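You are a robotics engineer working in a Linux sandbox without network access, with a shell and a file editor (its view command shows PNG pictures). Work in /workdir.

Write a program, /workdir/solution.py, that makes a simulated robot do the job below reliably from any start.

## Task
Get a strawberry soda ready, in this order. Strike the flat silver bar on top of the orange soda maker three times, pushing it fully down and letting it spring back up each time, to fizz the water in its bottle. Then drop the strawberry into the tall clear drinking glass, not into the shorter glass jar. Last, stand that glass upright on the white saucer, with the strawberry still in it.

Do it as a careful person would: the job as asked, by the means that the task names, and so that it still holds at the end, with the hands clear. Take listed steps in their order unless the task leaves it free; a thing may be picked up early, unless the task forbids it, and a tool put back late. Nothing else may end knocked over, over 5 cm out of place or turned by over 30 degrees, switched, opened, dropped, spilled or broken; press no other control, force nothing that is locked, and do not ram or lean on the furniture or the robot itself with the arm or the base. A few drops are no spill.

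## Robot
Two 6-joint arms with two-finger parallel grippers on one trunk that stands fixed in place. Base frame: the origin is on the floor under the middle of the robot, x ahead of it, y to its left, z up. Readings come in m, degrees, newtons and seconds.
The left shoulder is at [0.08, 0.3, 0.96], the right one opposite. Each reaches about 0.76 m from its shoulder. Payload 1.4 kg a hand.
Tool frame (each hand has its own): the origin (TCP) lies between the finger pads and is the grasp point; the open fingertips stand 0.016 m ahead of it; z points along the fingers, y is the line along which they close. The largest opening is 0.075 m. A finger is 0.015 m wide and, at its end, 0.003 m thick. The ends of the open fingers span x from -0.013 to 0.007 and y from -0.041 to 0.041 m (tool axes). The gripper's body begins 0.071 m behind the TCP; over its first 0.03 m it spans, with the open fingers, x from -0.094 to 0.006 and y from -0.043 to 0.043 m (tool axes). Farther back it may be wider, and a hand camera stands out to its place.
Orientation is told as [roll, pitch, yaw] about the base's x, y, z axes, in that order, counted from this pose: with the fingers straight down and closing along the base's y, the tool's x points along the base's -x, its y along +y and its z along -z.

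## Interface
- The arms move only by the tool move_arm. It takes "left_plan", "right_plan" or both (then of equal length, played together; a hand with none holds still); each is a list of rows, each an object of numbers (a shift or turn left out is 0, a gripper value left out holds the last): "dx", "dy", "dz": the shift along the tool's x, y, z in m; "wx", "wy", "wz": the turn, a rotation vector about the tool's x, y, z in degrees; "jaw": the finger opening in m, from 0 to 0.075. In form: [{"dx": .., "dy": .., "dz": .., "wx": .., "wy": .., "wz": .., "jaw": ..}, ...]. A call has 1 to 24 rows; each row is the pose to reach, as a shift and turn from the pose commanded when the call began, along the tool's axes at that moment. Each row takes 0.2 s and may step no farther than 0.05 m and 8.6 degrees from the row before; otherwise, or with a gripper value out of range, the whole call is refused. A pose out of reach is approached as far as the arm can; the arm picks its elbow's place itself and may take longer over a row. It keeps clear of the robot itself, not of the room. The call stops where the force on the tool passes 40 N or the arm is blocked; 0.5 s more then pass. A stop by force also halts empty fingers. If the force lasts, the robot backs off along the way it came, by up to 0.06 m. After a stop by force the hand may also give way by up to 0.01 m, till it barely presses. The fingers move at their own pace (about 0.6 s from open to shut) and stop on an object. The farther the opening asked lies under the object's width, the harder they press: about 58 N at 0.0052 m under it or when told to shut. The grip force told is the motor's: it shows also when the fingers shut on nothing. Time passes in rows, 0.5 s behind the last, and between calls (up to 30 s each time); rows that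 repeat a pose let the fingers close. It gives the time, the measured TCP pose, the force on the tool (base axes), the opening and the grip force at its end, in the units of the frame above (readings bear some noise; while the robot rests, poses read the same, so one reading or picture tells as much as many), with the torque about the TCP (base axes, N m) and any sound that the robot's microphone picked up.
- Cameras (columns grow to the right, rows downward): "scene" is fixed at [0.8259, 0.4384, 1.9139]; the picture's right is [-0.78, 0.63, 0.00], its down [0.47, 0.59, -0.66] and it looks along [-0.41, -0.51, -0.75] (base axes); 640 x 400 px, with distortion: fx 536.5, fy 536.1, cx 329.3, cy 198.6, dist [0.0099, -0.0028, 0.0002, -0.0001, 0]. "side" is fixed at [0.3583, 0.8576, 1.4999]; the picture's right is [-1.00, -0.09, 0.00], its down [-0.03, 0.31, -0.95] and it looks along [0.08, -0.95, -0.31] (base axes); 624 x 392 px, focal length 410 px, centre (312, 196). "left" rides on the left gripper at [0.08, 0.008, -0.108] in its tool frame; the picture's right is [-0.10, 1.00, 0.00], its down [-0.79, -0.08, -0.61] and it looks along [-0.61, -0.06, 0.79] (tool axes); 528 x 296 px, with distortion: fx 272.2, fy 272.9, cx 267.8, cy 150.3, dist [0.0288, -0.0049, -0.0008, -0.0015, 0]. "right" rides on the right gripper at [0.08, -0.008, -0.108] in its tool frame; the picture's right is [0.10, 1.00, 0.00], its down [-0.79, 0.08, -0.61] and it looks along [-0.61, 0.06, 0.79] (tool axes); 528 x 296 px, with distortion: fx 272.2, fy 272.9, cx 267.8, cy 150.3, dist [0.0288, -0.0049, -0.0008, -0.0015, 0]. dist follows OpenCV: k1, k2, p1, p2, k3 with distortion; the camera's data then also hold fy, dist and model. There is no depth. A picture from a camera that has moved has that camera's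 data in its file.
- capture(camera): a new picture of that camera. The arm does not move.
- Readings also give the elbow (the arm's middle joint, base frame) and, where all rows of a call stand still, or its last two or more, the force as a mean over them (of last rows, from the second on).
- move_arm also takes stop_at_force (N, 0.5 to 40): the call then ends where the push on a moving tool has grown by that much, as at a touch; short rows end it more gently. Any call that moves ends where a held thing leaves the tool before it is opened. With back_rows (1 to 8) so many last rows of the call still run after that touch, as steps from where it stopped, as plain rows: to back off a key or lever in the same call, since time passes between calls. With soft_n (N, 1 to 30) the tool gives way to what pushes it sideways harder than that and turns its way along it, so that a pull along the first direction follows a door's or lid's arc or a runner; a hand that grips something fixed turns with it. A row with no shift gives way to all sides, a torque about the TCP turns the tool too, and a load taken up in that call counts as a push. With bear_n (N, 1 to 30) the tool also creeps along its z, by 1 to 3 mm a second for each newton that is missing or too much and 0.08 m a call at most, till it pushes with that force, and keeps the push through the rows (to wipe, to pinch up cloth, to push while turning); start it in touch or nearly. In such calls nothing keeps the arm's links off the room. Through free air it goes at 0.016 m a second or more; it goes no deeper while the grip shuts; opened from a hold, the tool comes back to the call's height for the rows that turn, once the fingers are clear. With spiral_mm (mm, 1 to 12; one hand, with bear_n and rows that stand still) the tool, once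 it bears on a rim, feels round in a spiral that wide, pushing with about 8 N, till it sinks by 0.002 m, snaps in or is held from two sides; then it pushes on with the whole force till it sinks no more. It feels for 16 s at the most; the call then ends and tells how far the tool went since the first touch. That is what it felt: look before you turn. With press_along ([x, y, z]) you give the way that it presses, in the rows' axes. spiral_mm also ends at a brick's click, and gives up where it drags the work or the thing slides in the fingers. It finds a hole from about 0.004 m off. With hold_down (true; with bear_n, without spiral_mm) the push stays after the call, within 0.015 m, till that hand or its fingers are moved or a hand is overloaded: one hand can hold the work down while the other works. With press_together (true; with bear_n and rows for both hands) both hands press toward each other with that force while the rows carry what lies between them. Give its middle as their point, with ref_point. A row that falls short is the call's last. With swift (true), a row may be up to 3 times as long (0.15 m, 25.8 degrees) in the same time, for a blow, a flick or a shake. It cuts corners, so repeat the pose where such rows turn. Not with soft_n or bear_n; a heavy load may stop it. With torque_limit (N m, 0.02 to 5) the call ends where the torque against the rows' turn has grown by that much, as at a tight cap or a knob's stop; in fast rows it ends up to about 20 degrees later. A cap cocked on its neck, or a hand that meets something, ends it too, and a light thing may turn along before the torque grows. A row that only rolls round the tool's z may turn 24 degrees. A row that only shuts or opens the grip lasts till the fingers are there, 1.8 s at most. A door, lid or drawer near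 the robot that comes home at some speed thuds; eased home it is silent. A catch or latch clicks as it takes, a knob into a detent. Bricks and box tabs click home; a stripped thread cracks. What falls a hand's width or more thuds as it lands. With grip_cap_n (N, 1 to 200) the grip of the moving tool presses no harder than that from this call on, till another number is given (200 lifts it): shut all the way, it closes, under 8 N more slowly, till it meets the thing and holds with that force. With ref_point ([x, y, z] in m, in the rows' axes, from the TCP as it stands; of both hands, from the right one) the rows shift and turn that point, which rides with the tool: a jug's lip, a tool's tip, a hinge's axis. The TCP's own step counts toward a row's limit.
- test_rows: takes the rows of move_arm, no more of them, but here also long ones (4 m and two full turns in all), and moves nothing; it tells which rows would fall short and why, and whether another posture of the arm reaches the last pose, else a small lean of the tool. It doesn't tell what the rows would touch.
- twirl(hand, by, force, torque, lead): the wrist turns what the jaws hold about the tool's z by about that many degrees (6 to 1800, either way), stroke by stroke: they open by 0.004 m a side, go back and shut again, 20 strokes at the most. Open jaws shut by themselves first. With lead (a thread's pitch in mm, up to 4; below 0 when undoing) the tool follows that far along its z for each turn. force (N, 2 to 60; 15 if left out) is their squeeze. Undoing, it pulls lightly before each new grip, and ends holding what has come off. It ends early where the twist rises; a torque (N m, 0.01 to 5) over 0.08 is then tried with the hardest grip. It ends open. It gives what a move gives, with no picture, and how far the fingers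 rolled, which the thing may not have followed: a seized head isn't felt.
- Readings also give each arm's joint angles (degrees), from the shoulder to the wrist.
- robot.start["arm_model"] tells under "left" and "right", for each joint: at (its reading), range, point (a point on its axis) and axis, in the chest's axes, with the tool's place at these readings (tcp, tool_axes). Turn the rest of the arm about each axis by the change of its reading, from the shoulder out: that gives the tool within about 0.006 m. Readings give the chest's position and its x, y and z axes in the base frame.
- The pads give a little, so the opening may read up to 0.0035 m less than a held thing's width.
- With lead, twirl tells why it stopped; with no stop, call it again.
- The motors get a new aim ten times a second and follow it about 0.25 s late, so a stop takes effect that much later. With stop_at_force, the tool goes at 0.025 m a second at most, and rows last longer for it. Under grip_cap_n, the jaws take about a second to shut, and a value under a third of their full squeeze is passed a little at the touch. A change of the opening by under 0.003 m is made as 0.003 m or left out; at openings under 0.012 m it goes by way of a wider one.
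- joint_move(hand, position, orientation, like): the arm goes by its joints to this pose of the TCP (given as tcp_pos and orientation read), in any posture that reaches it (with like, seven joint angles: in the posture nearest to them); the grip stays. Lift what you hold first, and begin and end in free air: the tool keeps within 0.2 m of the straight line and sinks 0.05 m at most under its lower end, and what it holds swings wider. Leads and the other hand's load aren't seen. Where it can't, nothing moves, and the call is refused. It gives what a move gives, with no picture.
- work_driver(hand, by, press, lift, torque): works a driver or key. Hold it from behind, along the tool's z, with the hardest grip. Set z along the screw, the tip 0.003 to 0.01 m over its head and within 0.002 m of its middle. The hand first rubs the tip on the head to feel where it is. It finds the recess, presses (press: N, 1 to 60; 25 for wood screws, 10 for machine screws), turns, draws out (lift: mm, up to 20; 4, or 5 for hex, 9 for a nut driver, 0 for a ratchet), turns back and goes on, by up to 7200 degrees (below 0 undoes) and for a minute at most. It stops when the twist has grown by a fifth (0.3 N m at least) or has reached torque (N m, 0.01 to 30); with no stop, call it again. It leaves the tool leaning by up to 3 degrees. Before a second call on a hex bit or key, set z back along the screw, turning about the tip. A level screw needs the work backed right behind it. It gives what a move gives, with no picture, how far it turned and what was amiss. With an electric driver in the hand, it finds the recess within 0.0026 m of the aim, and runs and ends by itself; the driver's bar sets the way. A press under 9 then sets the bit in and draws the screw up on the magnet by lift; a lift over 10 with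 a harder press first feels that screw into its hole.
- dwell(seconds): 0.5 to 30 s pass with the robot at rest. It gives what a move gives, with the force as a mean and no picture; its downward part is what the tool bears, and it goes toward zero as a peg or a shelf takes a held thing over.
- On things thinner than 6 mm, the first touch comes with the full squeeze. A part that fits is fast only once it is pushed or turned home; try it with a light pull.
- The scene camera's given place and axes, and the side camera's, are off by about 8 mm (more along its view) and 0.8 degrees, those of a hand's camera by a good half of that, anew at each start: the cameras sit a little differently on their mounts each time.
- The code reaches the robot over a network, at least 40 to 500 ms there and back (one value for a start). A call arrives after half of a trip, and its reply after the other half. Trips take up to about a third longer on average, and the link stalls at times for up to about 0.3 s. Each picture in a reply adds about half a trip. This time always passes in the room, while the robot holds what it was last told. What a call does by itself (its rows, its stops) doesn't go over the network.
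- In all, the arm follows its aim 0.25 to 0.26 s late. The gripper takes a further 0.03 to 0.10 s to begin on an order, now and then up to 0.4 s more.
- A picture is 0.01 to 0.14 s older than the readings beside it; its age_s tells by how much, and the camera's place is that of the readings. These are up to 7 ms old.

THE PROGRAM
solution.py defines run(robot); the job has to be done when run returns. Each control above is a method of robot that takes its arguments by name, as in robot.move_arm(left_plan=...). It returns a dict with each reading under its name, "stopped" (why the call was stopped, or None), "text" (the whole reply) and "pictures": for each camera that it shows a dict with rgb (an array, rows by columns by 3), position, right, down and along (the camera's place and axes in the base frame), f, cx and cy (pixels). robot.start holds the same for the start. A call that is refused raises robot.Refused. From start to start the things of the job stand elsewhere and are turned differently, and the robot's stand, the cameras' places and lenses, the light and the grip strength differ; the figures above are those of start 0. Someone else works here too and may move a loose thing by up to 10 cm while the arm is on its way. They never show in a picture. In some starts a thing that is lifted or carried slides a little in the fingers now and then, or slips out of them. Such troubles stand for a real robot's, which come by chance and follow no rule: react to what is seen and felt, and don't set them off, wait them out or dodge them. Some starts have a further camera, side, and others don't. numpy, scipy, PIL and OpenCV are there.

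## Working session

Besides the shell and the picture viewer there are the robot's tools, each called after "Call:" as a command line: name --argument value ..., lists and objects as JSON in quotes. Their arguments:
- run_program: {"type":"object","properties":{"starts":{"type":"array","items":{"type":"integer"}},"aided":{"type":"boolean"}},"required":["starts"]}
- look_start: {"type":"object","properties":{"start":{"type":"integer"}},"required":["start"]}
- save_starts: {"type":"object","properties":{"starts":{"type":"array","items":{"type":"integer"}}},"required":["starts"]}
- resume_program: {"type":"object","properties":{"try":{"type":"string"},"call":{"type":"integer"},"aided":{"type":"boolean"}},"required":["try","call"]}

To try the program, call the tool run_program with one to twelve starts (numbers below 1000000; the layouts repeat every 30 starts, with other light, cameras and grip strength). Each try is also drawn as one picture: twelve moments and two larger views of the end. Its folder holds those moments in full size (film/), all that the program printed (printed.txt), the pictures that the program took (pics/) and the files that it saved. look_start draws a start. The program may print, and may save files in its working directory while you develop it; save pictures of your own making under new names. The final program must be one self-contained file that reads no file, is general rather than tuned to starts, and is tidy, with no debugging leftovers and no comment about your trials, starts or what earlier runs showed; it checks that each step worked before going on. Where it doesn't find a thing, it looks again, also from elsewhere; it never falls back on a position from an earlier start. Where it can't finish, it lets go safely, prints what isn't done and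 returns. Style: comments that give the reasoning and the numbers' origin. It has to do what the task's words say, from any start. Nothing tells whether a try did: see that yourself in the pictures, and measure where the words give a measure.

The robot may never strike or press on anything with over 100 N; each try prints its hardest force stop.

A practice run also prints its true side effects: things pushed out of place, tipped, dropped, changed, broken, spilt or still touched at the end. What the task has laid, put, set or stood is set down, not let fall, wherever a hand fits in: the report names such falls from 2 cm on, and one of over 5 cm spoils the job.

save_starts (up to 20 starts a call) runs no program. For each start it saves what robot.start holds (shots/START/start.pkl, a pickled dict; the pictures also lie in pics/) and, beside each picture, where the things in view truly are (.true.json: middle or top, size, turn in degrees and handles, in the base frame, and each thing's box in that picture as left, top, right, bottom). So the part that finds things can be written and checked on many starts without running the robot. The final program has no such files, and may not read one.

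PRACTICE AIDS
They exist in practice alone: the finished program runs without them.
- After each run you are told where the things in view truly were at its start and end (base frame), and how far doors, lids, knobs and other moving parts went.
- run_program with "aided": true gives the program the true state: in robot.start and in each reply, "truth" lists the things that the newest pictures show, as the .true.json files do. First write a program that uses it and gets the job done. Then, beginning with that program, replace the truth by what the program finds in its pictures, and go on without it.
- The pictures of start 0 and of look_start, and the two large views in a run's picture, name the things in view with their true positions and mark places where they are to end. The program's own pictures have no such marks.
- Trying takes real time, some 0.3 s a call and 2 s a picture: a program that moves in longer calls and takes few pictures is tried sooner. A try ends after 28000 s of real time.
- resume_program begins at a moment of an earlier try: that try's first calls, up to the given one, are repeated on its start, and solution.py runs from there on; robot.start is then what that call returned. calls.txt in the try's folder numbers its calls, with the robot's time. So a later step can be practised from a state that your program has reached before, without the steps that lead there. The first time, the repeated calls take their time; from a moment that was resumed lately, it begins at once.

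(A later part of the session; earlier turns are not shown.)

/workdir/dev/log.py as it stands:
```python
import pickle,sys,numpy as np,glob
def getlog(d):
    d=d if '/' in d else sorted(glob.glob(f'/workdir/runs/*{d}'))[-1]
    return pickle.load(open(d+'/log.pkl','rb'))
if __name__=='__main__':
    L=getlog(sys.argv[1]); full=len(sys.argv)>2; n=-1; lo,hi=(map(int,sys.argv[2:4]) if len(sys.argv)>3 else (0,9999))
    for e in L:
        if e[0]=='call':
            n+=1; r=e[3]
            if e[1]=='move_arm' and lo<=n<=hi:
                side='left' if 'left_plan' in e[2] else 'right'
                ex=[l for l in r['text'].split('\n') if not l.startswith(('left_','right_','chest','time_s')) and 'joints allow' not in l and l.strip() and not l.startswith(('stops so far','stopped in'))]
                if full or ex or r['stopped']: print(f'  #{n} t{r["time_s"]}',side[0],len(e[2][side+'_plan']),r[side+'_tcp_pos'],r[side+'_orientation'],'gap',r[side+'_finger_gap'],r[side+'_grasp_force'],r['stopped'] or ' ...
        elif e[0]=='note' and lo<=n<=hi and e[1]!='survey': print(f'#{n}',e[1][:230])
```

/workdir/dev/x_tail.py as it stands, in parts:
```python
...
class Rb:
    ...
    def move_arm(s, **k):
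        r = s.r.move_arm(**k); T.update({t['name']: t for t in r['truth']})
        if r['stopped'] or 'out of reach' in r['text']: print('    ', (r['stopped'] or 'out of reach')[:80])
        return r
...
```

Call:
resume_program --try "033_start52" --call 86 --aided true

```text
start 52: the program ran to its end; ended at 134 s after 1 calls; force stops 0; side effects: berry broken; berry is still touched; picture: runs/037_start52/film.png
truly, at the start (base frame, m): soda maker lever middle [0.716, 0.02, 1.245], turned to -0.0 degrees (shut 0.0, open 8.0); strawberry middle [0.5, -0.026, 0.905], turned -40.0 degrees; water glass middle [0.388, -0.132, 0.945], turned 135.0 degrees; saucer middle [0.518, 0.106, 0.902], turned -1.0 degrees; scrub brush middle [0.46, 0.44, 0.925], turned 90.0 degrees; utensil drawer middle [0.55, 0.25, 0.748], slid to 0.0 (shut 0.0, open 0.359); spoon drawer middle [0.551, -0.335, 0.748], slid to 0.0 (shut 0.0, open 0.359); ice bin middle [0.66, -0.344, 0.965], turned -90.0 degrees; ice maker water jug middle [0.659, -0.456, 0.995], turned -90.0 degrees; filtered water jug middle [0.715, 0.3, 0.964], turned -90.0 degrees; gravity water filter middle [0.73, 0.3, 0.989], turned -90.0 degrees; berry bowl middle [0.48, -0.7, 0.916], turned 90.0 degrees; wrap drawer middle [0.545, 0.25, 0.518], slid to 0.0 (shut 0.0, open 0.359)
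truly, at the end (base frame, m): soda maker lever middle [0.715, 0.015, 1.245], turned to -0.0 degrees (shut 0.0, open 8.0); strawberry middle [0.5, -0.027, 0.906], turned -40.0 degrees; water glass middle [0.388, -0.132, 0.945], turned 135.0 degrees; saucer middle [0.518, 0.106, 0.902], turned -1.0 degrees; soda maker bottle middle [0.679, 0.014, 1.012], turned -88.0 degrees; scrub brush middle [0.46, 0.44, 0.925], turned 90.0 degrees; soda maker seal middle [0.68, 0.014, 1.138], slid to -0.0 (shut 0.0, open 0.008); soda maker middle [0.73, 0.016, 1.055], turned -88.0 degrees; utensil drawer middle [0.55, 0.25, 0.748], slid to 0.0 (shut 0.0, open 0.359); spoon drawer middle [0.551, -0.335, 0.748], slid to 0.0 (shut 0.0, open 0.359); ice bin middle [0.66, -0.344, 0.965], turned -90.0 degrees; filtered water jug middle [0.715, 0.3, 0.964], turned -90.0 degrees; gravity water filter middle [0.73, 0.3, 0.989], turned -90.0 degrees
truly, parts that move: soda maker lever turns from 0 (shut) to 8 (open) degrees: -0 at the start, -0 to 7.3 on the way, -0 at the end; utensil drawer slides from 0 (shut) to 359 (open) mm: 0 at the start, 0 to 0 on the way, 0 at the end; spoon drawer slides from 0 (shut) to 359 (open) mm: 0 at the start, 0 to 0 on the way, 0 at the end; wrap drawer slides from 0 (shut) to 359 (open) mm: 0 at the start, 0 to 0 on the way, 0 at the end; soda maker seal slides from 0 (shut) to 8 (open) mm: -0 at the start, -0 to 6.8 on the way, -0 at the end
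time_s: 133.1
left_tcp_pos: [0.2633, 0.4431, 1.1116]
left_orientation: [1.1, -24.2, 34.2]
left_force: [0.6, -0.3, -0.2]
left_mean force: [0.46, 0.23, 0.18]
left_wrist_torque: [0.02, -0.03, -0.03]
left_finger_gap: 0.02
left_grasp_force: 0.0
left_joint angles: [-34.4, -10.1, 0.0, 83.1, 82.8, 91.1, -0.2]
left_elbow: [0.0382, 0.2851, 1.2201]
right_tcp_pos: [0.4908, -0.0357, 0.9085]
right_orientation: [-0.2, -20.0, 2.1]
right_force: [-9.0, -5.9, -0.3]
right_mean force: [-1.26, -0.88, 0.09]
right_wrist_torque: [0.08, -0.05, 0.0]
right_finger_gap: 0.0235
right_grasp_force: 12.6
right_joint angles: [32.5, 48.8, 0.0, 51.3, 62.6, 100.2, 28.9]
right_elbow: [0.2439, -0.183, 1.1342]
right joints allow a turn about the tool's z of: [90.0, -150.0]
chest position: [-0.0, -0.0001, 0.9602]
chest axes: [[1.0, 0.0, 0.0], [0.0, 1.0, 0.0], [0.0, 0.0, 1.0]]
time_s: 134.1
left_tcp_pos: [0.2633, 0.4432, 1.1116]
left_orientation: [1.1, -24.2, 34.2]
left_force: [0.5, 0.3, 0.3]
left_mean force: [0.76, 0.04, 0.15]
left_wrist_torque: [0.03, 0.03, -0.06]
left_finger_gap: 0.02
left_grasp_force: 0.0
left_joint angles: [-34.4, -10.1, 0.0, 83.1, 82.8, 91.1, -0.2]
left_elbow: [0.0382, 0.2851, 1.2201]
right_tcp_pos: [0.4917, -0.0355, 0.9077]
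right_orientation: [0.0, -20.2, 2.0]
right_force: [-2.6, -1.6, 0.4]
right_mean force: [2.02, 1.6, 1.81]
right_wrist_torque: [-0.03, -0.03, -0.05]
right_finger_gap: 0.0212
right_grasp_force: 2.1
right_joint angles: [32.4, 48.7, 0.0, 51.7, 62.1, 100.1, 28.9]
right_elbow: [0.2439, -0.183, 1.1342]
chest position: [-0.0, -0.0001, 0.9602]
chest axes: [[1.0, 0.0, 0.0], [0.0, 1.0, 0.0], [0.0, 0.0, 1.0]]
```

```bash
cd /workdir/runs && ls 034_start50 035_start50 037_start52 | head -40; grep -rl "broken" --include=*.txt --include=*.json . | head
```

```text
034_start50:
calls.txt
film
film.png
printed.txt
solution.py

035_start50:
calls.txt
film
film.png
printed.txt
solution.py

037_start52:
calls.txt
film
film.png
printed.txt
solution.py
```

```bash
cd /workdir && cat > solution.py <<'EOF'
def run(robot):
    s = 'left' if robot.start['left_tcp_pos'][2] < 0.95 else 'right'
    def mv(jaw, n=1, **k):
        return robot.move_arm(**{s + '_plan': [{'jaw': jaw}] * n}, **k)
    def f(r): return f"t{r['time_s']} g{r[s + '_finger_gap'] * 1000:.1f} F{r[s + '_grasp_force']:.1f} {r[s + '_tcp_pos']} {r[s + '_orientation']} {r[s + '_force']} " + str([t for t in r.get('truth', []) if t['name'] == 'strawberry'])
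    print(f(mv(0.0, grip_cap_n=4)))
    robot.capture(camera=s)
    print(f(robot.dwell(seconds=0.5)))
    robot.capture(camera=s)
    print(f(mv(0.05)))
    robot.capture(camera=s)
    r = robot.move_arm(**{s + '_plan': [{'dz': -0.04}, {'dz': -0.08}]})
    print(f(robot.move_arm(**{s + '_plan': [{'jaw': 0}]}, grip_cap_n=200)))
    mv(0.05)
EOF
```

```text
(no output)
```

Call:
resume_program --try "033_start52" --call 85 --aided true

```text
start 52: the program ran to its end; ended at 139 s after 9 calls; force stops 0; side effects: berry broken; picture: runs/038_start52/film.png
truly, at the start (base frame, m): soda maker lever middle [0.716, 0.02, 1.245], turned to -0.0 degrees (shut 0.0, open 8.0); strawberry middle [0.5, -0.026, 0.905], turned -40.0 degrees; water glass middle [0.388, -0.132, 0.945], turned 135.0 degrees; saucer middle [0.518, 0.106, 0.902], turned -1.0 degrees; scrub brush middle [0.46, 0.44, 0.925], turned 90.0 degrees; utensil drawer middle [0.55, 0.25, 0.748], slid to 0.0 (shut 0.0, open 0.359); spoon drawer middle [0.551, -0.335, 0.748], slid to 0.0 (shut 0.0, open 0.359); ice bin middle [0.66, -0.344, 0.965], turned -90.0 degrees; ice maker water jug middle [0.659, -0.456, 0.995], turned -90.0 degrees; filtered water jug middle [0.715, 0.3, 0.964], turned -90.0 degrees; gravity water filter middle [0.73, 0.3, 0.989], turned -90.0 degrees; berry bowl middle [0.48, -0.7, 0.916], turned 90.0 degrees; wrap drawer middle [0.545, 0.25, 0.518], slid to 0.0 (shut 0.0, open 0.359)
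truly, at the end (base frame, m): soda maker lever middle [0.715, 0.015, 1.245], turned to -0.0 degrees (shut 0.0, open 8.0); strawberry middle [0.5, -0.028, 0.905], turned -40.0 degrees; water glass middle [0.388, -0.132, 0.945], turned 135.0 degrees; saucer middle [0.518, 0.106, 0.902], turned -1.0 degrees; soda maker bottle middle [0.679, 0.014, 1.012], turned -88.0 degrees; soda maker seal middle [0.68, 0.014, 1.138], slid to -0.0 (shut 0.0, open 0.008); scrub brush middle [0.46, 0.44, 0.925], turned 90.0 degrees; soda maker middle [0.73, 0.016, 1.055], turned -88.0 degrees; utensil drawer middle [0.55, 0.25, 0.748], slid to 0.0 (shut 0.0, open 0.359); ice bin middle [0.66, -0.344, 0.965], turned -90.0 degrees; spoon drawer middle [0.551, -0.335, 0.748], slid to 0.0 (shut 0.0, open 0.359); filtered water jug middle [0.715, 0.3, 0.964], turned -90.0 degrees; gravity water filter middle [0.73, 0.3, 0.989], turned -90.0 degrees
truly, parts that move: soda maker lever turns from 0 (shut) to 8 (open) degrees: -0 at the start, -0 to 7.3 on the way, -0 at the end; utensil drawer slides from 0 (shut) to 359 (open) mm: 0 at the start, 0 to 0 on the way, 0 at the end; spoon drawer slides from 0 (shut) to 359 (open) mm: 0 at the start, 0 to 0 on the way, 0 at the end; wrap drawer slides from 0 (shut) to 359 (open) mm: 0 at the start, 0 to 0 on the way, 0 at the end; soda maker seal slides from 0 (shut) to 8 (open) mm: -0 at the start, -0 to 6.8 on the way, -0 at the end
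t133.1 g23.5 F12.4 [0.4907, -0.0356, 0.9084] [-0.2, -20.0, 2.1] [-9.4, -6.1, 0.0] [{'name': 'strawberry', 'centre': [0.499, -0.028, 0.906], 'size': [0.027, 0.027, 0.031], 'yaw': -40.0, 'tilt': 1, 'foot_top_z': [0.891, 0.922]}]
t134.2 g21.7 F4.9 [0.4918, -0.0356, 0.9077] [0.0, -20.2, 2.0] [-3.7, -1.0, 0.3] [{'name': 'strawberry', 'centre': [0.5, -0.027, 0.906], 'size': [0.027, 0.027, 0.031], 'yaw': -40.0, 'tilt': 1, 'foot_top_z': [0.89, 0.922]}]
t135.2 g50.0 F0.1 [0.4911, -0.0357, 0.9065] [-0.1, -20.1, 2.1] [2.8, 1.6, 0.8] [{'name': 'strawberry', 'centre': [0.5, -0.028, 0.905], 'size': [0.027, 0.027, 0.031], 'yaw': -40.0, 'tilt': 0, 'foot_top_z': [0.89, 0.921]}]
t137.3 g0.0 F42.8 [0.4646, -0.0379, 0.981] [-0.1, -19.6, 2.1] [2.1, 2.2, 0.6] [{'name': 'strawberry', 'centre': [0.5, -0.028, 0.905], 'size': [0.027, 0.027, 0.031], 'yaw': -40.0, 'tilt': 0, 'foot_top_z': [0.89, 0.921]}]
```

```bash
cd /workdir/runs/038_start52 && ls pics film; python3 - <<'EOF'
import cv2,glob,numpy as np
fs=sorted(glob.glob('pics/*right.png'))[-4:]
print(fs)
ims=[cv2.resize(cv2.imread(f)[60:260,160:380],None,fx=2.5,fy=2.5,interpolation=cv2.INTER_CUBIC) for f in fs]
while len(ims)<4: ims.append(ims[0]*0)
cv2.imwrite('/workdir/dev/o.png',np.vstack([np.hstack(ims[:2]),np.hstack(ims[2:])]))
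EOF
```

```text
film:
00_0s.png
01_10s.png
02_15s.png
03_55s.png
04_66s.png
05_77s.png
06_82s.png
07_94s.png
08_104s.png
09_120s.png
10_126s.png
11_139s.png

pics:
106_right.json
106_right.png
108_right.json
108_right.png
110_right.json
110_right.png
['pics/106_right.png', 'pics/108_right.png', 'pics/110_right.png']
```

View /workdir/dev/o.png

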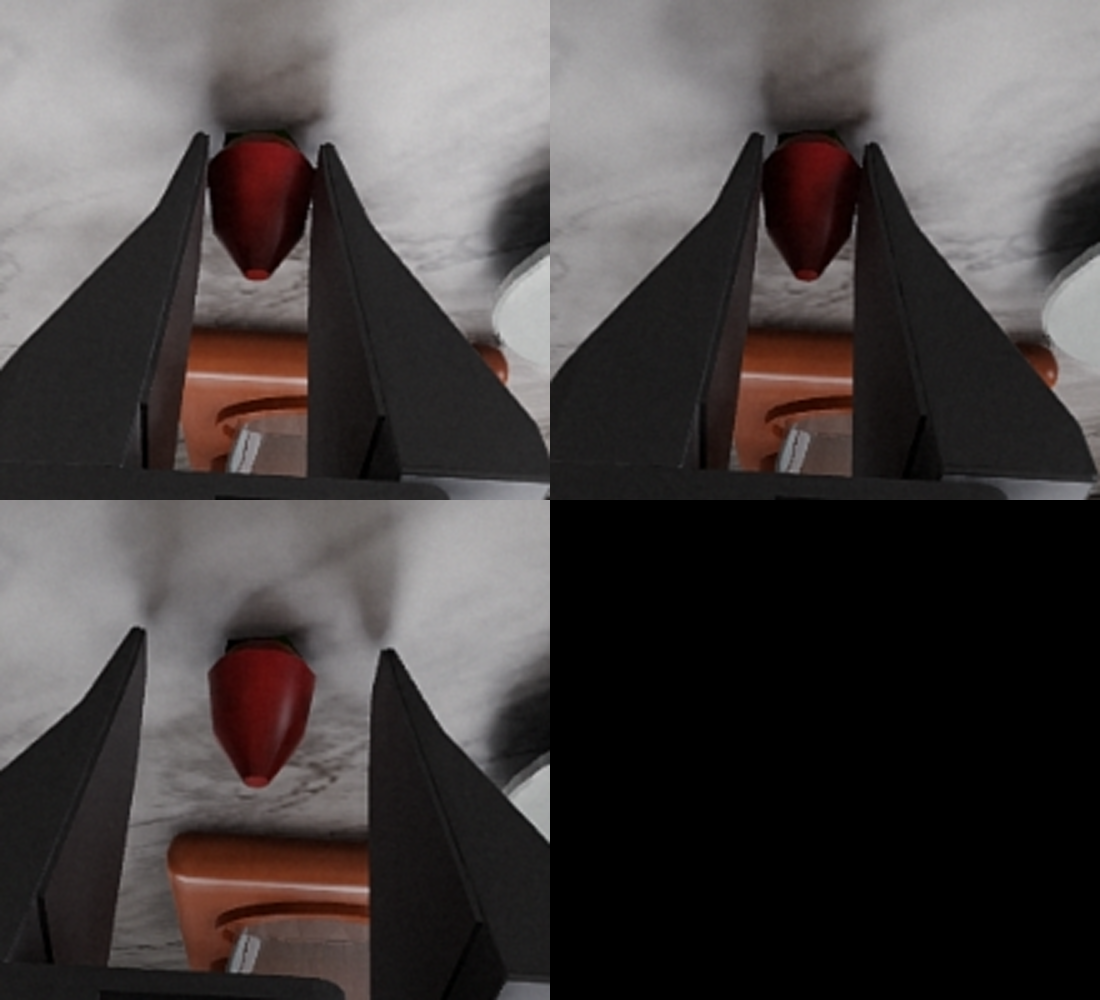

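```bash
cd /workdir && cat > solution.py <<'EOF'
def run(robot):
    s = 'left' if robot.start['left_tcp_pos'][2] < 0.95 else 'right'
    def mv(jaw, n=1, **k):
        return robot.move_arm(**{s + '_plan': [{'jaw': jaw}] * n}, **k)
    def f(r): return f"t{r['time_s']} g{r[s + '_finger_gap'] * 1000:.1f} F{r[s + '_grasp_force']:.1f} {r[s + '_tcp_pos']} {r[s + '_orientation']} {r[s + '_force']} " + str([t['centre'] for t in r.get('truth', []) if t['name'] == 'strawberry'])
    robot.capture(camera=s)
    print(f(mv(0.0, grip_cap_n=4)))
    print(f(robot.dwell(seconds=0.5)))
    robot.capture(camera=s)
    print(f(mv(0.05)))
    robot.capture(camera=s)
EOF
```

```text
(no output)
```

Call:
resume_program --try "033_start52" --call 85 --aided true

```text
start 52: the program ran to its end; ended at 135 s after 6 calls; force stops 0; side effects: none; picture: runs/039_start52/film.png
truly, at the start (base frame, m): soda maker lever middle [0.716, 0.02, 1.245], turned to -0.0 degrees (shut 0.0, open 8.0); strawberry middle [0.5, -0.026, 0.905], turned -40.0 degrees; water glass middle [0.388, -0.132, 0.945], turned 135.0 degrees; saucer middle [0.518, 0.106, 0.902], turned -1.0 degrees; scrub brush middle [0.46, 0.44, 0.925], turned 90.0 degrees; utensil drawer middle [0.55, 0.25, 0.748], slid to 0.0 (shut 0.0, open 0.359); spoon drawer middle [0.551, -0.335, 0.748], slid to 0.0 (shut 0.0, open 0.359); ice bin middle [0.66, -0.344, 0.965], turned -90.0 degrees; ice maker water jug middle [0.659, -0.456, 0.995], turned -90.0 degrees; filtered water jug middle [0.715, 0.3, 0.964], turned -90.0 degrees; gravity water filter middle [0.73, 0.3, 0.989], turned -90.0 degrees; berry bowl middle [0.48, -0.7, 0.916], turned 90.0 degrees; wrap drawer middle [0.545, 0.25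, 0.518], slid to 0.0 (shut 0.0, open 0.359)
truly, at the end (base frame, m): soda maker lever middle [0.715, 0.015, 1.245], turned to -0.0 degrees (shut 0.0, open 8.0); strawberry middle [0.5, -0.028, 0.905], turned -40.0 degrees; water glass middle [0.388, -0.132, 0.945], turned 135.0 degrees; saucer middle [0.518, 0.106, 0.902], turned -1.0 degrees; soda maker bottle middle [0.679, 0.014, 1.012], turned -88.0 degrees; scrub brush middle [0.46, 0.44, 0.925], turned 90.0 degrees; soda maker seal middle [0.68, 0.014, 1.138], slid to -0.0 (shut 0.0, open 0.008); soda maker middle [0.73, 0.016, 1.055], turned -88.0 degrees; utensil drawer middle [0.55, 0.25, 0.748], slid to 0.0 (shut 0.0, open 0.359); yogurt jar middle [0.53, 0.58, 0.933], turned -90.0 degrees; ice bin middle [0.66, -0.344, 0.965], turned -90.0 degrees; water filter tap middle [0.68, 0.267, 1.068], turned to -0.0 degrees (shut 0.0, open 90.0); filtered water jug middle [0.715, 0.3, 0.964], turned -90.0 degrees; gravity water filter middle [0.73, 0.3, 0.989], turned -90.0 degrees; yogurt maker button middle [0.638, 0.53, 0.934], slid to -0.0 (shut 0.0, open 0.004); yogurt starter cup middle [0.5, 0.74, 0.92], turned 90.0 degrees
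truly, parts that move: soda maker lever turns from 0 (shut) to 8 (open) degrees: -0 at the start, -0 to -0 on the way, -0 at the end; utensil drawer slides from 0 (shut) to 359 (open) mm: 0 at the start, 0 to 0 on the way, 0 at the end; spoon drawer slides from 0 (shut) to 359 (open) mm: 0 at the start, 0 to 0 on the way, 0 at the end; wrap drawer slides from 0 (shut) to 359 (open) mm: 0 at the start, 0 to 0 on the way, 0 at the end; soda maker seal slides from 0 (shut) to 8 (open) mm: -0 at the start, -0 to -0 on the way, -0 at the end; water filter tap turns from 0 (shut) to 90 (open) degrees: -0 at the start, -0 to -0 on the way, -0 at the end; yogurt maker button slides from 0 (shut) to 4 (open) mm: -0 at the start, -0 to -0 on the way, -0 at the end
t133.1 g25.4 F2.6 [0.4916, -0.0351, 0.9077] [0.0, -20.3, 2.0] [0.5, 0.7, 0.6] [[0.5, -0.028, 0.906]]
t134.2 g25.4 F2.8 [0.4916, -0.0351, 0.9077] [0.0, -20.3, 2.0] [1.3, 1.1, 0.7] [[0.5, -0.028, 0.906]]
t135.2 g50.4 F0.1 [0.4915, -0.0351, 0.9077] [0.0, -20.3, 2.0] [2.6, 1.6, 1.2] [[0.5, -0.028, 0.905]]
```

```bash
cd /workdir/runs/039_start52 && python3 - <<'EOF'
import cv2,glob,numpy as np
fs=sorted(glob.glob('pics/*right.png'))[-3:]+['../038_start52/pics/110_right.png']
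print(fs)
ims=[cv2.resize(cv2.imread(f)[60:260,160:380],None,fx=2.5,fy=2.5,interpolation=cv2.INTER_CUBIC) for f in fs]
cv2.imwrite('/workdir/dev/o.png',np.vstack([np.hstack(ims[:2]),np.hstack(ims[2:])]))
EOF
```

```text
['pics/105_right.png', 'pics/108_right.png', 'pics/110_right.png', '../038_start52/pics/110_right.png']
```

View /workdir/dev/o.png

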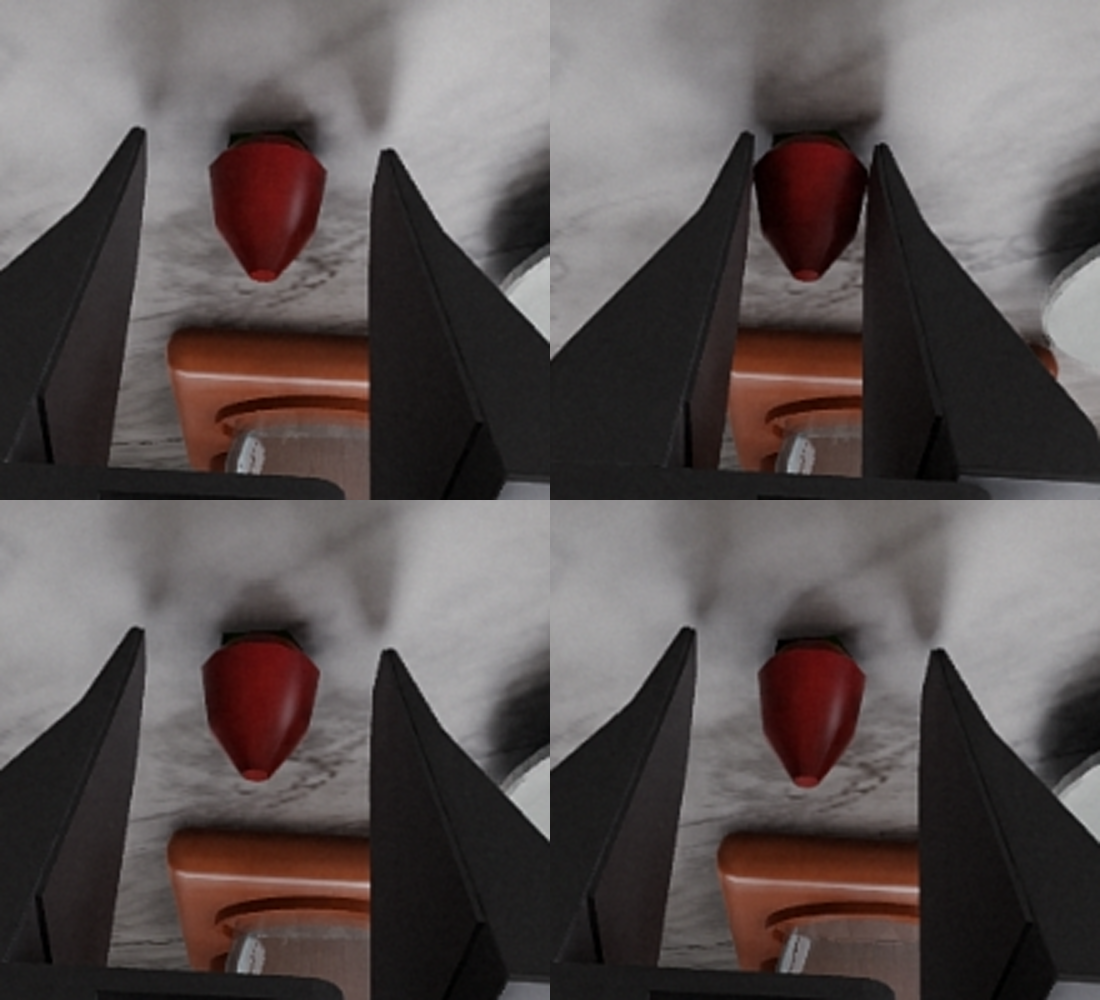

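```bash
cd /workdir && cat > solution.py <<'EOF'
def run(robot):
    s = 'left' if robot.start['left_tcp_pos'][2] < 0.95 else 'right'
    def mv(jaw, n=1, **k):
        return robot.move_arm(**{s + '_plan': [{'jaw': jaw}] * n}, **k)
    def f(r): return f"t{r['time_s']} g{r[s + '_finger_gap'] * 1000:.1f} F{r[s + '_grasp_force']:.1f}"
    for k in range(16):
        print(f(mv(0.021, grip_cap_n=4)), '|', f(mv(0.0, grip_cap_n=4)), '|', f(mv(0.05)))
EOF
```

```text
(no output)
```

Call:
resume_program --try "033_start52" --call 85 --aided false

```text
start 52: the program ran to its end; ended at 198 s after 48 calls; force stops 0; side effects: berry broken; picture: runs/040_start52/film.png
truly, at the start (base frame, m): soda maker lever middle [0.716, 0.02, 1.245], turned to -0.0 degrees (shut 0.0, open 8.0); strawberry middle [0.5, -0.026, 0.905], turned -40.0 degrees; water glass middle [0.388, -0.132, 0.945], turned 135.0 degrees; saucer middle [0.518, 0.106, 0.902], turned -1.0 degrees; scrub brush middle [0.46, 0.44, 0.925], turned 90.0 degrees; utensil drawer middle [0.55, 0.25, 0.748], slid to 0.0 (shut 0.0, open 0.359); spoon drawer middle [0.551, -0.335, 0.748], slid to 0.0 (shut 0.0, open 0.359); ice bin middle [0.66, -0.344, 0.965], turned -90.0 degrees; ice maker water jug middle [0.659, -0.456, 0.995], turned -90.0 degrees; filtered water jug middle [0.715, 0.3, 0.964], turned -90.0 degrees; gravity water filter middle [0.73, 0.3, 0.989], turned -90.0 degrees; berry bowl middle [0.48, -0.7, 0.916], turned 90.0 degrees; wrap drawer middle [0.545, 0.25, 0.518], slid to 0.0 (shut 0.0, open 0.359)
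truly, at the end (base frame, m): soda maker lever middle [0.715, 0.015, 1.245], turned to -0.0 degrees (shut 0.0, open 8.0); strawberry middle [0.5, -0.029, 0.905], turned -38.0 degrees; water glass middle [0.388, -0.132, 0.945], turned 135.0 degrees; saucer middle [0.518, 0.106, 0.902], turned -1.0 degrees; soda maker bottle middle [0.679, 0.014, 1.012], turned -88.0 degrees; scrub brush middle [0.46, 0.44, 0.925], turned 90.0 degrees; soda maker seal middle [0.68, 0.014, 1.138], slid to -0.0 (shut 0.0, open 0.008); soda maker middle [0.73, 0.016, 1.055], turned -88.0 degrees; utensil drawer middle [0.55, 0.25, 0.748], slid to 0.0 (shut 0.0, open 0.359); yogurt jar middle [0.53, 0.58, 0.933], turned -90.0 degrees; ice bin middle [0.66, -0.344, 0.965], turned -90.0 degrees; water filter tap middle [0.68, 0.267, 1.068], turned to -0.0 degrees (shut 0.0, open 90.0); filtered water jug middle [0.715, 0.3, 0.964], turned -90.0 degrees; gravity water filter middle [0.73, 0.3, 0.989], turned -90.0 degrees; yogurt maker button middle [0.638, 0.53, 0.934], slid to -0.0 (shut 0.0, open 0.004); yogurt starter cup middle [0.5, 0.74, 0.92], turned 90.0 degrees
truly, parts that move: soda maker lever turns from 0 (shut) to 8 (open) degrees: -0 at the start, -0 to -0 on the way, -0 at the end; utensil drawer slides from 0 (shut) to 359 (open) mm: 0 at the start, 0 to 0 on the way, 0 at the end; spoon drawer slides from 0 (shut) to 359 (open) mm: 0 at the start, 0 to 0 on the way, 0 at the end; wrap drawer slides from 0 (shut) to 359 (open) mm: 0 at the start, 0 to 0 on the way, 0 at the end; soda maker seal slides from 0 (shut) to 8 (open) mm: -0 at the start, -0 to -0 on the way, -0 at the end; water filter tap turns from 0 (shut) to 90 (open) degrees: -0 at the start, -0 to -0 on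 the way, -0 at the end; yogurt maker button slides from 0 (shut) to 4 (open) mm: -0 at the start, -0 to -0 on the way, -0 at the end
t133.1 g23.5 F12.4 | t134.3 g22.0 F6.2 | t135.3 g50.0 F0.1
t137.8 g22.8 F3.9 | t138.6 g22.8 F4.1 | t139.5 g49.8 F0.1
t141.9 g22.6 F4.6 | t142.6 g22.7 F5.6 | t143.6 g49.7 F0.1
t145.9 g22.6 F5.5 | t146.7 g22.6 F5.4 | t147.6 g49.6 F0.1
t150.0 g22.6 F5.2 | t150.8 g22.6 F6.2 | t151.7 g49.4 F0.1
t154.1 g22.6 F5.8 | t154.8 g22.6 F5.1 | t155.8 g50.5 F0.1
t158.3 g23.2 F2.8 | t159.1 g23.2 F3.4 | t160.0 g50.2 F0.0
t162.4 g22.8 F12.4 | t163.7 g21.8 F7.6 | t164.6 g49.9 F0.0
t167.0 g22.6 F3.6 | t167.7 g22.6 F3.1 | t168.7 g50.5 F0.1
t171.2 g21.5 F14.4 | t172.5 g21.4 F6.9 | t173.5 g50.3 F0.1
t176.0 g21.6 F6.5 | t176.8 g21.5 F6.9 | t177.7 g49.4 F0.1
t180.1 g22.2 F3.3 | t180.8 g22.2 F3.6 | t181.8 g50.2 F0.1
t184.1 g21.6 F6.2 | t184.9 g21.6 F6.5 | t185.8 g49.6 F0.1
t188.2 g22.2 F3.4 | t188.9 g22.2 F3.4 | t189.9 g50.2 F0.0
t192.2 g21.5 F7.2 | t193.0 g21.6 F6.7 | t193.9 g49.6 F0.0
t196.3 g21.4 F7.8 | t197.1 g21.4 F8.0 | t198.0 g50.3 F0.0
```

```bash
cd /workdir && cat > solution.py <<'EOF'
def run(robot):
    s = 'left' if robot.start['left_tcp_pos'][2] < 0.95 else 'right'
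    def mv(jaw, n=1, **k):
        return robot.move_arm(**{s + '_plan': [{'jaw': jaw}] * n}, **k)
    def f(r): return f"g{r[s + '_finger_gap'] * 1000:.1f} F{r[s + '_grasp_force']:.1f}"
    for k in range(24):
        out = []
        for j in (0.033, 0.030, 0.027, 0.024, 0.021):
            r = mv(j - (0.033 - j) / 30); out.append(f(r))
            if r[s + '_grasp_force'] > 2: break
        r = robot.dwell(seconds=0.5)
        print(' | '.join(out), '>', f(r), r['time_s'])
        mv(0.05)
EOF
cd dev; cat > t65.py <<'EOF'
from log import *
import os
from scipy.spatial.transform import Rotation as Ro
rows=[]
for d in sorted(glob.glob('/workdir/runs/0[1-3]*_*')):
    if not os.path.exists(d+'/log.pkl'): continue
    try: L=getlog(d)
    except Exception: continue
    calls=[e for e in L if e[0]=='call']; n=-1
    for e in L:
        if e[0]=='call': n+=1
        elif e[0]=='note' and e[1].startswith('strawberry gap'):
            c=calls[n]; s='left' if 'left_plan' in c[2] else 'right'; seq=[]
            for x in calls[n:n+25]:
                if x[1]!='move_arm': continue
                r=x[3]
                if x is not c and any('jaw' in row for row in x[2].get(s+'_plan',[])): break
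                b=[t for t in r.get('truth',[]) if t['name']=='strawberry']
                A=Ro.from_euler('xyz',r[s+'_orientation'],degrees=True).as_matrix()@np.diag([-1.,1,-1])
                rel=(np.array(b[0]['centre'])-r[s+'_tcp_pos'])@A*1000 if b else np.full(3,np.nan)
                seq.append((r[s+'_finger_gap']*1000,r[s+'_grasp_force'],*rel,bool(r['stopped'])))
            seq=np.array(seq)
            if len(seq)>2 and (np.ptp(seq[1:,0])>0.9 or np.nanmax(np.abs(seq[1:,2:5]-seq[1,2:5]))>6):
                print(d.split('/')[-1],' '.join(f"{g:.1f}/{F:.0f}({x:.0f},{z:.0f}){'S' if st else ''}" for g,F,x,y,z,st in seq))
            rows.append(len(seq))
print(len(rows))
EOF
python3 t65.py | cut -c1-260
```

```text
010_start4 24.7/6(3,7) 24.7/6(3,7) 24.7/6(3,6) 24.7/6(2,5) 24.7/6(1,5) 24.3/6(3,3) 24.3/6(2,1) 24.3/6(2,1) 24.3/6(2,0) 24.3/6(2,1) 24.3/6(2,0) 24.3/6(3,1) 24.3/6(2,1) 24.3/6(2,1) 24.3/6(3,1) 24.3/6(3,2) 24.3/6(2,1) 24.3/6(2,1) 24.3/6(3,1) 24.3/6(3,2)
010_start5 25.4/3(-6,0) 25.4/2(-5,1) 25.4/3(-6,0) 25.4/3(-4,0) 25.4/3(-5,-1) 25.4/3(-4,-1) 25.4/3(-4,-0) 25.4/3(-5,-1) 25.4/3(-5,-0) 25.4/3(-4,-1) 25.4/3(-4,-1) 25.4/3(-4,-0) 25.4/3(-5,-1) 25.4/3(-4,-0) 25.4/3(-4,-1) 25.4/3(-4,-1) 25.4/3(-5,-0) 25.4/2(-4,-2) 2
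010_start6 25.5/2(-6,-0) 25.5/3(-6,0) 25.5/3(-5,1) 25.5/3(-6,1) 25.5/4(-7,-1) 25.5/2(-7,-2) 25.5/3(-7,-1) 25.5/3(-8,-2) 25.5/3(-6,0) 25.5/3(-6,-2) 25.5/3(-6,-2) 25.5/3(-8,-3) 25.5/2(-6,2) 25.5/2(-6,-2) 25.5/3(-6,-2) 25.5/2(-8,-3) 25.5/2(-6,1) 25.5/3(-7,-2)
011_start12 30.1/5(2,7) 30.1/5(3,8) 13.1/0(112,89)S
012_start19 24.6/6(10,13) 24.6/6(9,13) 24.6/6(11,15) 24.6/7(5,11) 24.6/6(6,11) 24.6/6(6,11) 24.6/7(8,13) 24.6/6(11,12) 24.6/6(10,12) 24.6/7(10,12) 24.6/6(10,12) 24.6/6(10,12) 24.6/6(10,12) 24.6/6(9,13) 24.6/6(7,12)
012_start21 25.5/3(-3,7) 25.5/2(-3,7) 25.5/2(-2,8) 25.5/3(2,8) 25.5/3(5,10) 25.5/3(7,11) 25.5/2(6,10) 25.5/3(6,10) 25.5/3(7,10)
012_start25 25.5/3(-6,2) 25.5/3(-5,2) 25.5/3(-7,0) 25.5/3(-9,2) 25.5/2(-17,-9) 25.5/2(-7,3) 25.5/2(-9,2) 25.5/3(-9,2) 25.5/2(-9,1) 25.5/3(-9,2)
012_start27 24.5/6(3,5) 24.5/6(3,6) 24.5/6(3,6) 24.5/7(2,5) 24.5/6(2,7) 24.5/6(6,8) 24.5/6(7,9) 24.5/6(6,9)
014_start24 25.5/3(-6,2) 25.5/2(-7,3) 25.5/3(-7,2) 25.5/2(-8,5) 25.5/3(-8,3) 25.5/3(-8,4) 25.5/3(-8,4) 25.5/2(-8,4)
014_start29 24.3/8(3,7) 24.3/7(3,8) 24.3/8(3,7) 24.3/8(7,9) 24.3/7(9,9) 24.3/8(10,10) 24.3/7(10,10) 24.3/8(7,9) 24.3/8(9,9) 24.3/7(9,10) 24.3/7(9,10) 24.3/8(7,10) 24.3/8(9,10) 24.3/8(10,11) 24.3/8(9,10) 24.3/8(9,10) 24.3/7(9,10)
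020_start29 24.3/8(-0,7) 24.3/7(-1,7) 24.3/8(-0,7) 24.3/8(3,9) 24.3/8(6,10) 24.3/8(6,10) 24.3/8(6,10) 24.3/8(2,11) 24.3/7(5,11) 24.3/8(6,12) 24.3/8(5,11) 24.3/8(5,12) 24.3/8(5,11) 24.3/8(6,12) 24.3/7(5,11)
021_start35 24.6/5(-8,3) 24.6/6(-18,-4) 24.6/5(4,11) 24.6/5(-5,2) 24.6/6(-5,0) 24.6/6(-6,0) 24.6/6(-5,0) 24.6/5(-6,1) 24.6/6(-6,-0)
021_start38 24.5/6(-1,8) 24.5/7(-1,8) 23.6/6(1,10) 23.6/6(0,9) 23.6/5(4,11) 23.6/6(4,11) 23.6/6(4,12)
021_start40 24.4/7(9,3) 24.2/5(9,2) 23.7/6(11,4) 23.7/8(13,4) 23.7/6(17,7) 23.7/8(18,7) 23.5/5(18,7) 23.5/5(19,7) 23.5/5(19,7) 23.5/6(19,7) 23.5/6(19,6) 23.5/6(18,6) 23.5/5(19,7)
021_start43 25.2/4(-4,8) 23.5/17(-4,8) 22.6/6(-4,8) 22.6/6(-5,6) 22.6/6(-5,7) 22.6/6(-5,6) 22.6/6(-5,6)
022_start40 25.5/2(-1,8) 25.5/3(-2,8) 25.5/4(-2,7) 23.7/7(2,15) 23.7/6(1,14) 23.7/6(-0,14) 23.7/6(0,15) 23.7/6(-0,15) 23.7/6(-0,14) 23.7/7(-1,15)
022_start43 24.4/7(-4,8) 24.4/7(-4,7) 24.4/7(-4,8) 25.2/0(-4,6) 0.6/0(58,143)S
028_start36 21.8/7(-11,7) 21.8/7(-11,7) 21.1/5(-11,7) 20.7/4(-11,9)
028_start36 23.8/4(-16,7) 23.8/4(-15,7) 10.1/0(83,105)S
028_start43 23.8/4(-0,15) 23.8/5(-1,16) 23.8/4(-0,15) 22.3/5(-2,15)
029_start36 23.4/4(-4,6) 23.4/5(-4,6) 23.0/5(-6,5) 23.0/5(-7,4)
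029_start36 25.7/3(0,2) 25.7/3(-0,2) 24.6/6(-0,-1) 24.6/6(-3,2)
029_start41 25.5/2(-1,5) 25.5/3(-2,6) 23.3/5(-1,6) 23.5/6(-1,4)
029_start41 25.5/3(1,17) 25.5/2(0,16) 0.0/0(81,119)S
029_start43 24.4/7(-2,10) 24.4/7(-3,10) 23.2/4(-2,12) 23.5/5(-3,7)
030_start33 25.5/4(4,9) 25.5/3(3,10) 22.7/2(3,13) 23.1/6(0,14)
030_start36 24.6/5(-7,1) 24.6/6(-6,2) 24.6/6(-8,-0) 24.6/6(-5,-0)
030_start36 25.7/4(-6,4) 25.7/4(-7,4) 25.7/4(-9,1) 25.7/4(-5,-0) 25.7/5(-9,-5) 25.7/4(-9,-3) 25.7/4(-9,-3) 25.7/4(-8,-4) 25.7/4(-11,-4) 25.7/4(-10,-3)
030_start44 22.1/15(4,-1) 23.1/6(4,-1) 23.1/6(4,-1) 23.1/6(3,1) 23.1/6(3,1) 23.1/6(3,1) 23.1/6(3,1) 23.1/6(3,0) 23.1/6(2,1) 23.1/6(3,1)
032_start47 25.4/2(-1,8) 25.4/3(-1,8) 25.4/2(-0,8) 25.4/2(-3,2) 24.2/6(-3,-3) 25.0/7(-2,-4) 21.8/9(-3,-3) 19.5/17(-3,0)S 20.3/8(-3,2) 20.3/8(-3,1) 20.3/6(-2,-5) 20.3/8(-8,-5) 20.3/7(0,-0) 20.3/7(-7,-4) 20.3/7(-7,-3) 20.3/7(-8,-4) 20.3/8(-18,-8)S 20.3/7(-3,1) 2
032_start48 24.6/4(-6,5) 24.6/3(-5,5) 24.6/4(-7,3) 24.6/4(-9,6) 24.6/4(-11,4) 24.6/5(-10,5) 24.6/3(-10,4) 24.6/3(-10,3) 24.6/3(-10,4) 24.6/3(-10,4)
033_start49 24.5/7(-1,14) 24.5/6(-1,14) 24.5/6(1,16) 24.5/6(4,10) 24.5/7(6,13) 24.5/6(6,13) 24.5/6(6,13) 24.5/7(6,13)
033_start51 24.6/6(1,6) 24.6/6(1,7) 24.6/6(2,7) 24.6/6(5,8) 24.6/6(3,11) 24.6/5(2,7) 24.6/6(2,6) 24.6/6(3,6) 24.6/6(3,6) 24.6/6(2,6) 24.6/6(2,6) 24.6/6(2,6) 24.6/6(2,6)
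033_start54 24.5/6(-4,1) 24.5/7(-5,2) 24.5/6(-5,-0) 24.5/6(-6,4) 24.5/6(-6,2) 24.5/7(-6,2) 24.5/6(-6,1) 24.5/6(-6,1) 24.5/6(-6,1)
033_start55 25.5/3(-8,-0) 25.5/3(-7,0) 25.5/3(-9,-3) 25.5/3(-10,0) 25.5/3(-10,-1) 25.5/2(-10,-1) 25.5/2(-10,-1) 25.5/3(-11,-1) 25.5/2(-11,-1) 25.5/3(-10,-1) 25.5/2(-11,-1)
033_start56 25.6/2(6,7) 25.6/2(5,7) 25.6/2(5,8) 25.6/2(-0,5) 25.6/3(1,5) 25.6/2(1,6) 25.6/3(1,6) 25.6/2(1,6) 25.6/2(1,7)
134
```

Call:
resume_program --try "033_start52" --call 85 --aided false

```text
start 52: the program ran to its end; ended at 307 s after 168 calls; force stops 0; side effects: berry broken; picture: runs/041_start52/film.png
truly, at the start (base frame, m): soda maker lever middle [0.716, 0.02, 1.245], turned to -0.0 degrees (shut 0.0, open 8.0); strawberry middle [0.5, -0.026, 0.905], turned -40.0 degrees; water glass middle [0.388, -0.132, 0.945], turned 135.0 degrees; saucer middle [0.518, 0.106, 0.902], turned -1.0 degrees; scrub brush middle [0.46, 0.44, 0.925], turned 90.0 degrees; utensil drawer middle [0.55, 0.25, 0.748], slid to 0.0 (shut 0.0, open 0.359); spoon drawer middle [0.551, -0.335, 0.748], slid to 0.0 (shut 0.0, open 0.359); ice bin middle [0.66, -0.344, 0.965], turned -90.0 degrees; ice maker water jug middle [0.659, -0.456, 0.995], turned -90.0 degrees; filtered water jug middle [0.715, 0.3, 0.964], turned -90.0 degrees; gravity water filter middle [0.73, 0.3, 0.989], turned -90.0 degrees; berry bowl middle [0.48, -0.7, 0.916], turned 90.0 degrees; wrap drawer middle [0.545, 0.25, 0.518], slid to 0.0 (shut 0.0, open 0.359)
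truly, at the end (base frame, m): soda maker lever middle [0.715, 0.015, 1.245], turned to -0.0 degrees (shut 0.0, open 8.0); strawberry middle [0.5, -0.028, 0.905], turned -39.0 degrees; water glass middle [0.388, -0.132, 0.945], turned 135.0 degrees; saucer middle [0.518, 0.106, 0.902], turned -1.0 degrees; soda maker bottle middle [0.679, 0.014, 1.012], turned -88.0 degrees; scrub brush middle [0.46, 0.44, 0.925], turned 90.0 degrees; soda maker seal middle [0.68, 0.014, 1.138], slid to -0.0 (shut 0.0, open 0.008); soda maker middle [0.73, 0.016, 1.055], turned -88.0 degrees; utensil drawer middle [0.55, 0.25, 0.748], slid to 0.0 (shut 0.0, open 0.359); yogurt jar middle [0.53, 0.58, 0.933], turned -90.0 degrees; ice bin middle [0.66, -0.344, 0.965], turned -90.0 degrees; water filter tap middle [0.68, 0.267, 1.068], turned to -0.0 degrees (shut 0.0, open 90.0); filtered water jug middle [0.715, 0.3, 0.964], turned -90.0 degrees; gravity water filter middle [0.73, 0.3, 0.989], turned -90.0 degrees; yogurt maker button middle [0.638, 0.53, 0.934], slid to -0.0 (shut 0.0, open 0.004); yogurt starter cup middle [0.5, 0.74, 0.92], turned 90.0 degrees
truly, parts that move: soda maker lever turns from 0 (shut) to 8 (open) degrees: -0 at the start, -0 to -0 on the way, -0 at the end; utensil drawer slides from 0 (shut) to 359 (open) mm: 0 at the start, 0 to 0 on the way, 0 at the end; spoon drawer slides from 0 (shut) to 359 (open) mm: 0 at the start, 0 to 0 on the way, 0 at the end; wrap drawer slides from 0 (shut) to 359 (open) mm: 0 at the start, 0 to 0 on the way, 0 at the end; soda maker seal slides from 0 (shut) to 8 (open) mm: -0 at the start, -0 to -0 on the way, -0 at the end; water filter tap turns from 0 (shut) to 90 (open) degrees: -0 at the start, -0 to -0 on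 the way, -0 at the end; yogurt maker button slides from 0 (shut) to 4 (open) mm: -0 at the start, -0 to -0 on the way, -0 at the end
g33.0 F0.0 | g30.0 F0.1 | g27.0 F0.0 | g24.0 F0.0 | g21.0 F0.0 > g21.0 F1.0 138.0
g33.0 F0.1 | g30.0 F0.1 | g27.0 F0.1 | g24.0 F0.2 | g21.0 F0.5 > g21.0 F0.2 144.5
g33.0 F0.0 | g30.0 F0.0 | g27.0 F0.2 | g24.0 F0.0 | g21.1 F0.0 > g21.1 F0.1 152.0
g33.1 F0.0 | g30.1 F0.0 | g27.1 F0.0 | g24.1 F0.0 | g21.1 F0.0 > g21.1 F0.1 160.0
g33.1 F0.2 | g30.1 F0.1 | g27.1 F0.0 | g24.1 F0.1 | g21.1 F0.1 > g21.1 F0.1 168.0
g33.1 F0.0 | g30.1 F0.1 | g27.1 F0.0 | g24.1 F0.1 | g21.1 F0.1 > g21.1 F0.1 175.5
g33.1 F0.1 | g30.1 F0.1 | g27.1 F0.2 | g24.1 F0.1 | g21.1 F0.0 > g21.1 F0.0 183.0
g33.1 F0.1 | g30.1 F0.0 | g27.1 F0.1 | g24.1 F0.1 | g21.1 F0.0 > g21.1 F0.1 190.0
g33.1 F0.2 | g30.1 F0.0 | g27.1 F0.0 | g24.1 F0.1 | g21.1 F0.1 > g21.1 F0.1 197.4
g33.1 F0.1 | g30.1 F0.0 | g27.1 F0.0 | g24.1 F0.1 | g21.1 F0.0 > g21.1 F0.0 204.4
g33.1 F0.0 | g30.1 F0.2 | g27.1 F0.1 | g24.1 F0.0 | g21.1 F0.1 > g21.1 F0.0 211.9
g33.1 F0.0 | g30.1 F0.1 | g27.1 F0.1 | g24.1 F0.0 | g21.1 F0.0 > g21.1 F0.1 218.9
g33.1 F0.0 | g30.1 F0.0 | g27.1 F0.0 | g24.1 F0.1 | g21.1 F0.2 > g21.1 F0.1 225.9
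g33.1 F0.1 | g30.1 F0.2 | g27.1 F0.0 | g24.1 F0.0 | g21.1 F0.1 > g21.1 F0.1 232.9
g33.1 F0.1 | g30.1 F0.1 | g27.1 F0.1 | g24.1 F0.1 | g21.1 F0.1 > g21.1 F0.1 239.4
g33.1 F0.1 | g30.1 F0.1 | g27.1 F0.1 | g24.1 F0.1 | g21.1 F0.1 > g21.1 F0.0 246.3
g33.1 F0.0 | g30.1 F0.0 | g27.1 F0.1 | g24.1 F0.0 | g21.1 F0.0 > g21.1 F0.0 253.8
g33.1 F0.0 | g30.1 F0.1 | g27.1 F0.0 | g24.1 F0.0 | g21.1 F0.0 > g21.1 F0.1 260.8
g33.1 F0.1 | g30.1 F0.1 | g27.1 F0.1 | g24.1 F0.0 | g21.1 F0.0 > g21.1 F0.0 267.8
g33.1 F0.0 | g30.1 F0.1 | g27.1 F0.1 | g24.1 F0.0 | g21.1 F0.1 > g21.1 F0.1 275.3
g33.1 F0.1 | g30.1 F0.1 | g27.1 F0.0 | g24.1 F0.1 | g21.1 F0.0 > g21.1 F0.1 282.8
g33.1 F0.1 | g30.1 F0.0 | g27.1 F0.0 | g24.1 F0.1 | g21.1 F0.0 > g21.1 F0.0 290.8
g33.1 F0.2 | g30.1 F0.1 | g27.1 F0.1 | g24.1 F0.0 | g21.1 F0.1 > g21.1 F0.1 298.3
g33.1 F0.1 | g30.1 F0.1 | g27.1 F0.0 | g24.1 F0.1 | g21.1 F0.2 > g21.1 F0.0 305.8
```

```bash
cd /workdir && cat > solution.py <<'EOF'
import numpy as np
def run(robot):
    s = 'left' if robot.start['left_tcp_pos'][2] < 0.95 else 'right'
    def mv(jaw, n=1, **k):
        return robot.move_arm(**{s + '_plan': [{'jaw': jaw}] * n}, **k)
    def width():
        p = robot.capture(camera=s)['pictures'][s]['rgb'].astype(float)[100:190, 220:310]
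        return ((p[..., 0] + 8) / (p[..., 1] + 8) > 1.6).sum(1).max()
    def f(r): return f"t{r['time_s']} g{r[s + '_finger_gap'] * 1000:.1f} F{r[s + '_grasp_force']:.1f} {r[s + '_tcp_pos']} w{width()}"
    for j in (0.033, 0.0299, 0.0268, 0.0237, 0.0206, 0.05):
        print(j, f(mv(j)))
EOF
```

```text
(no output)
```

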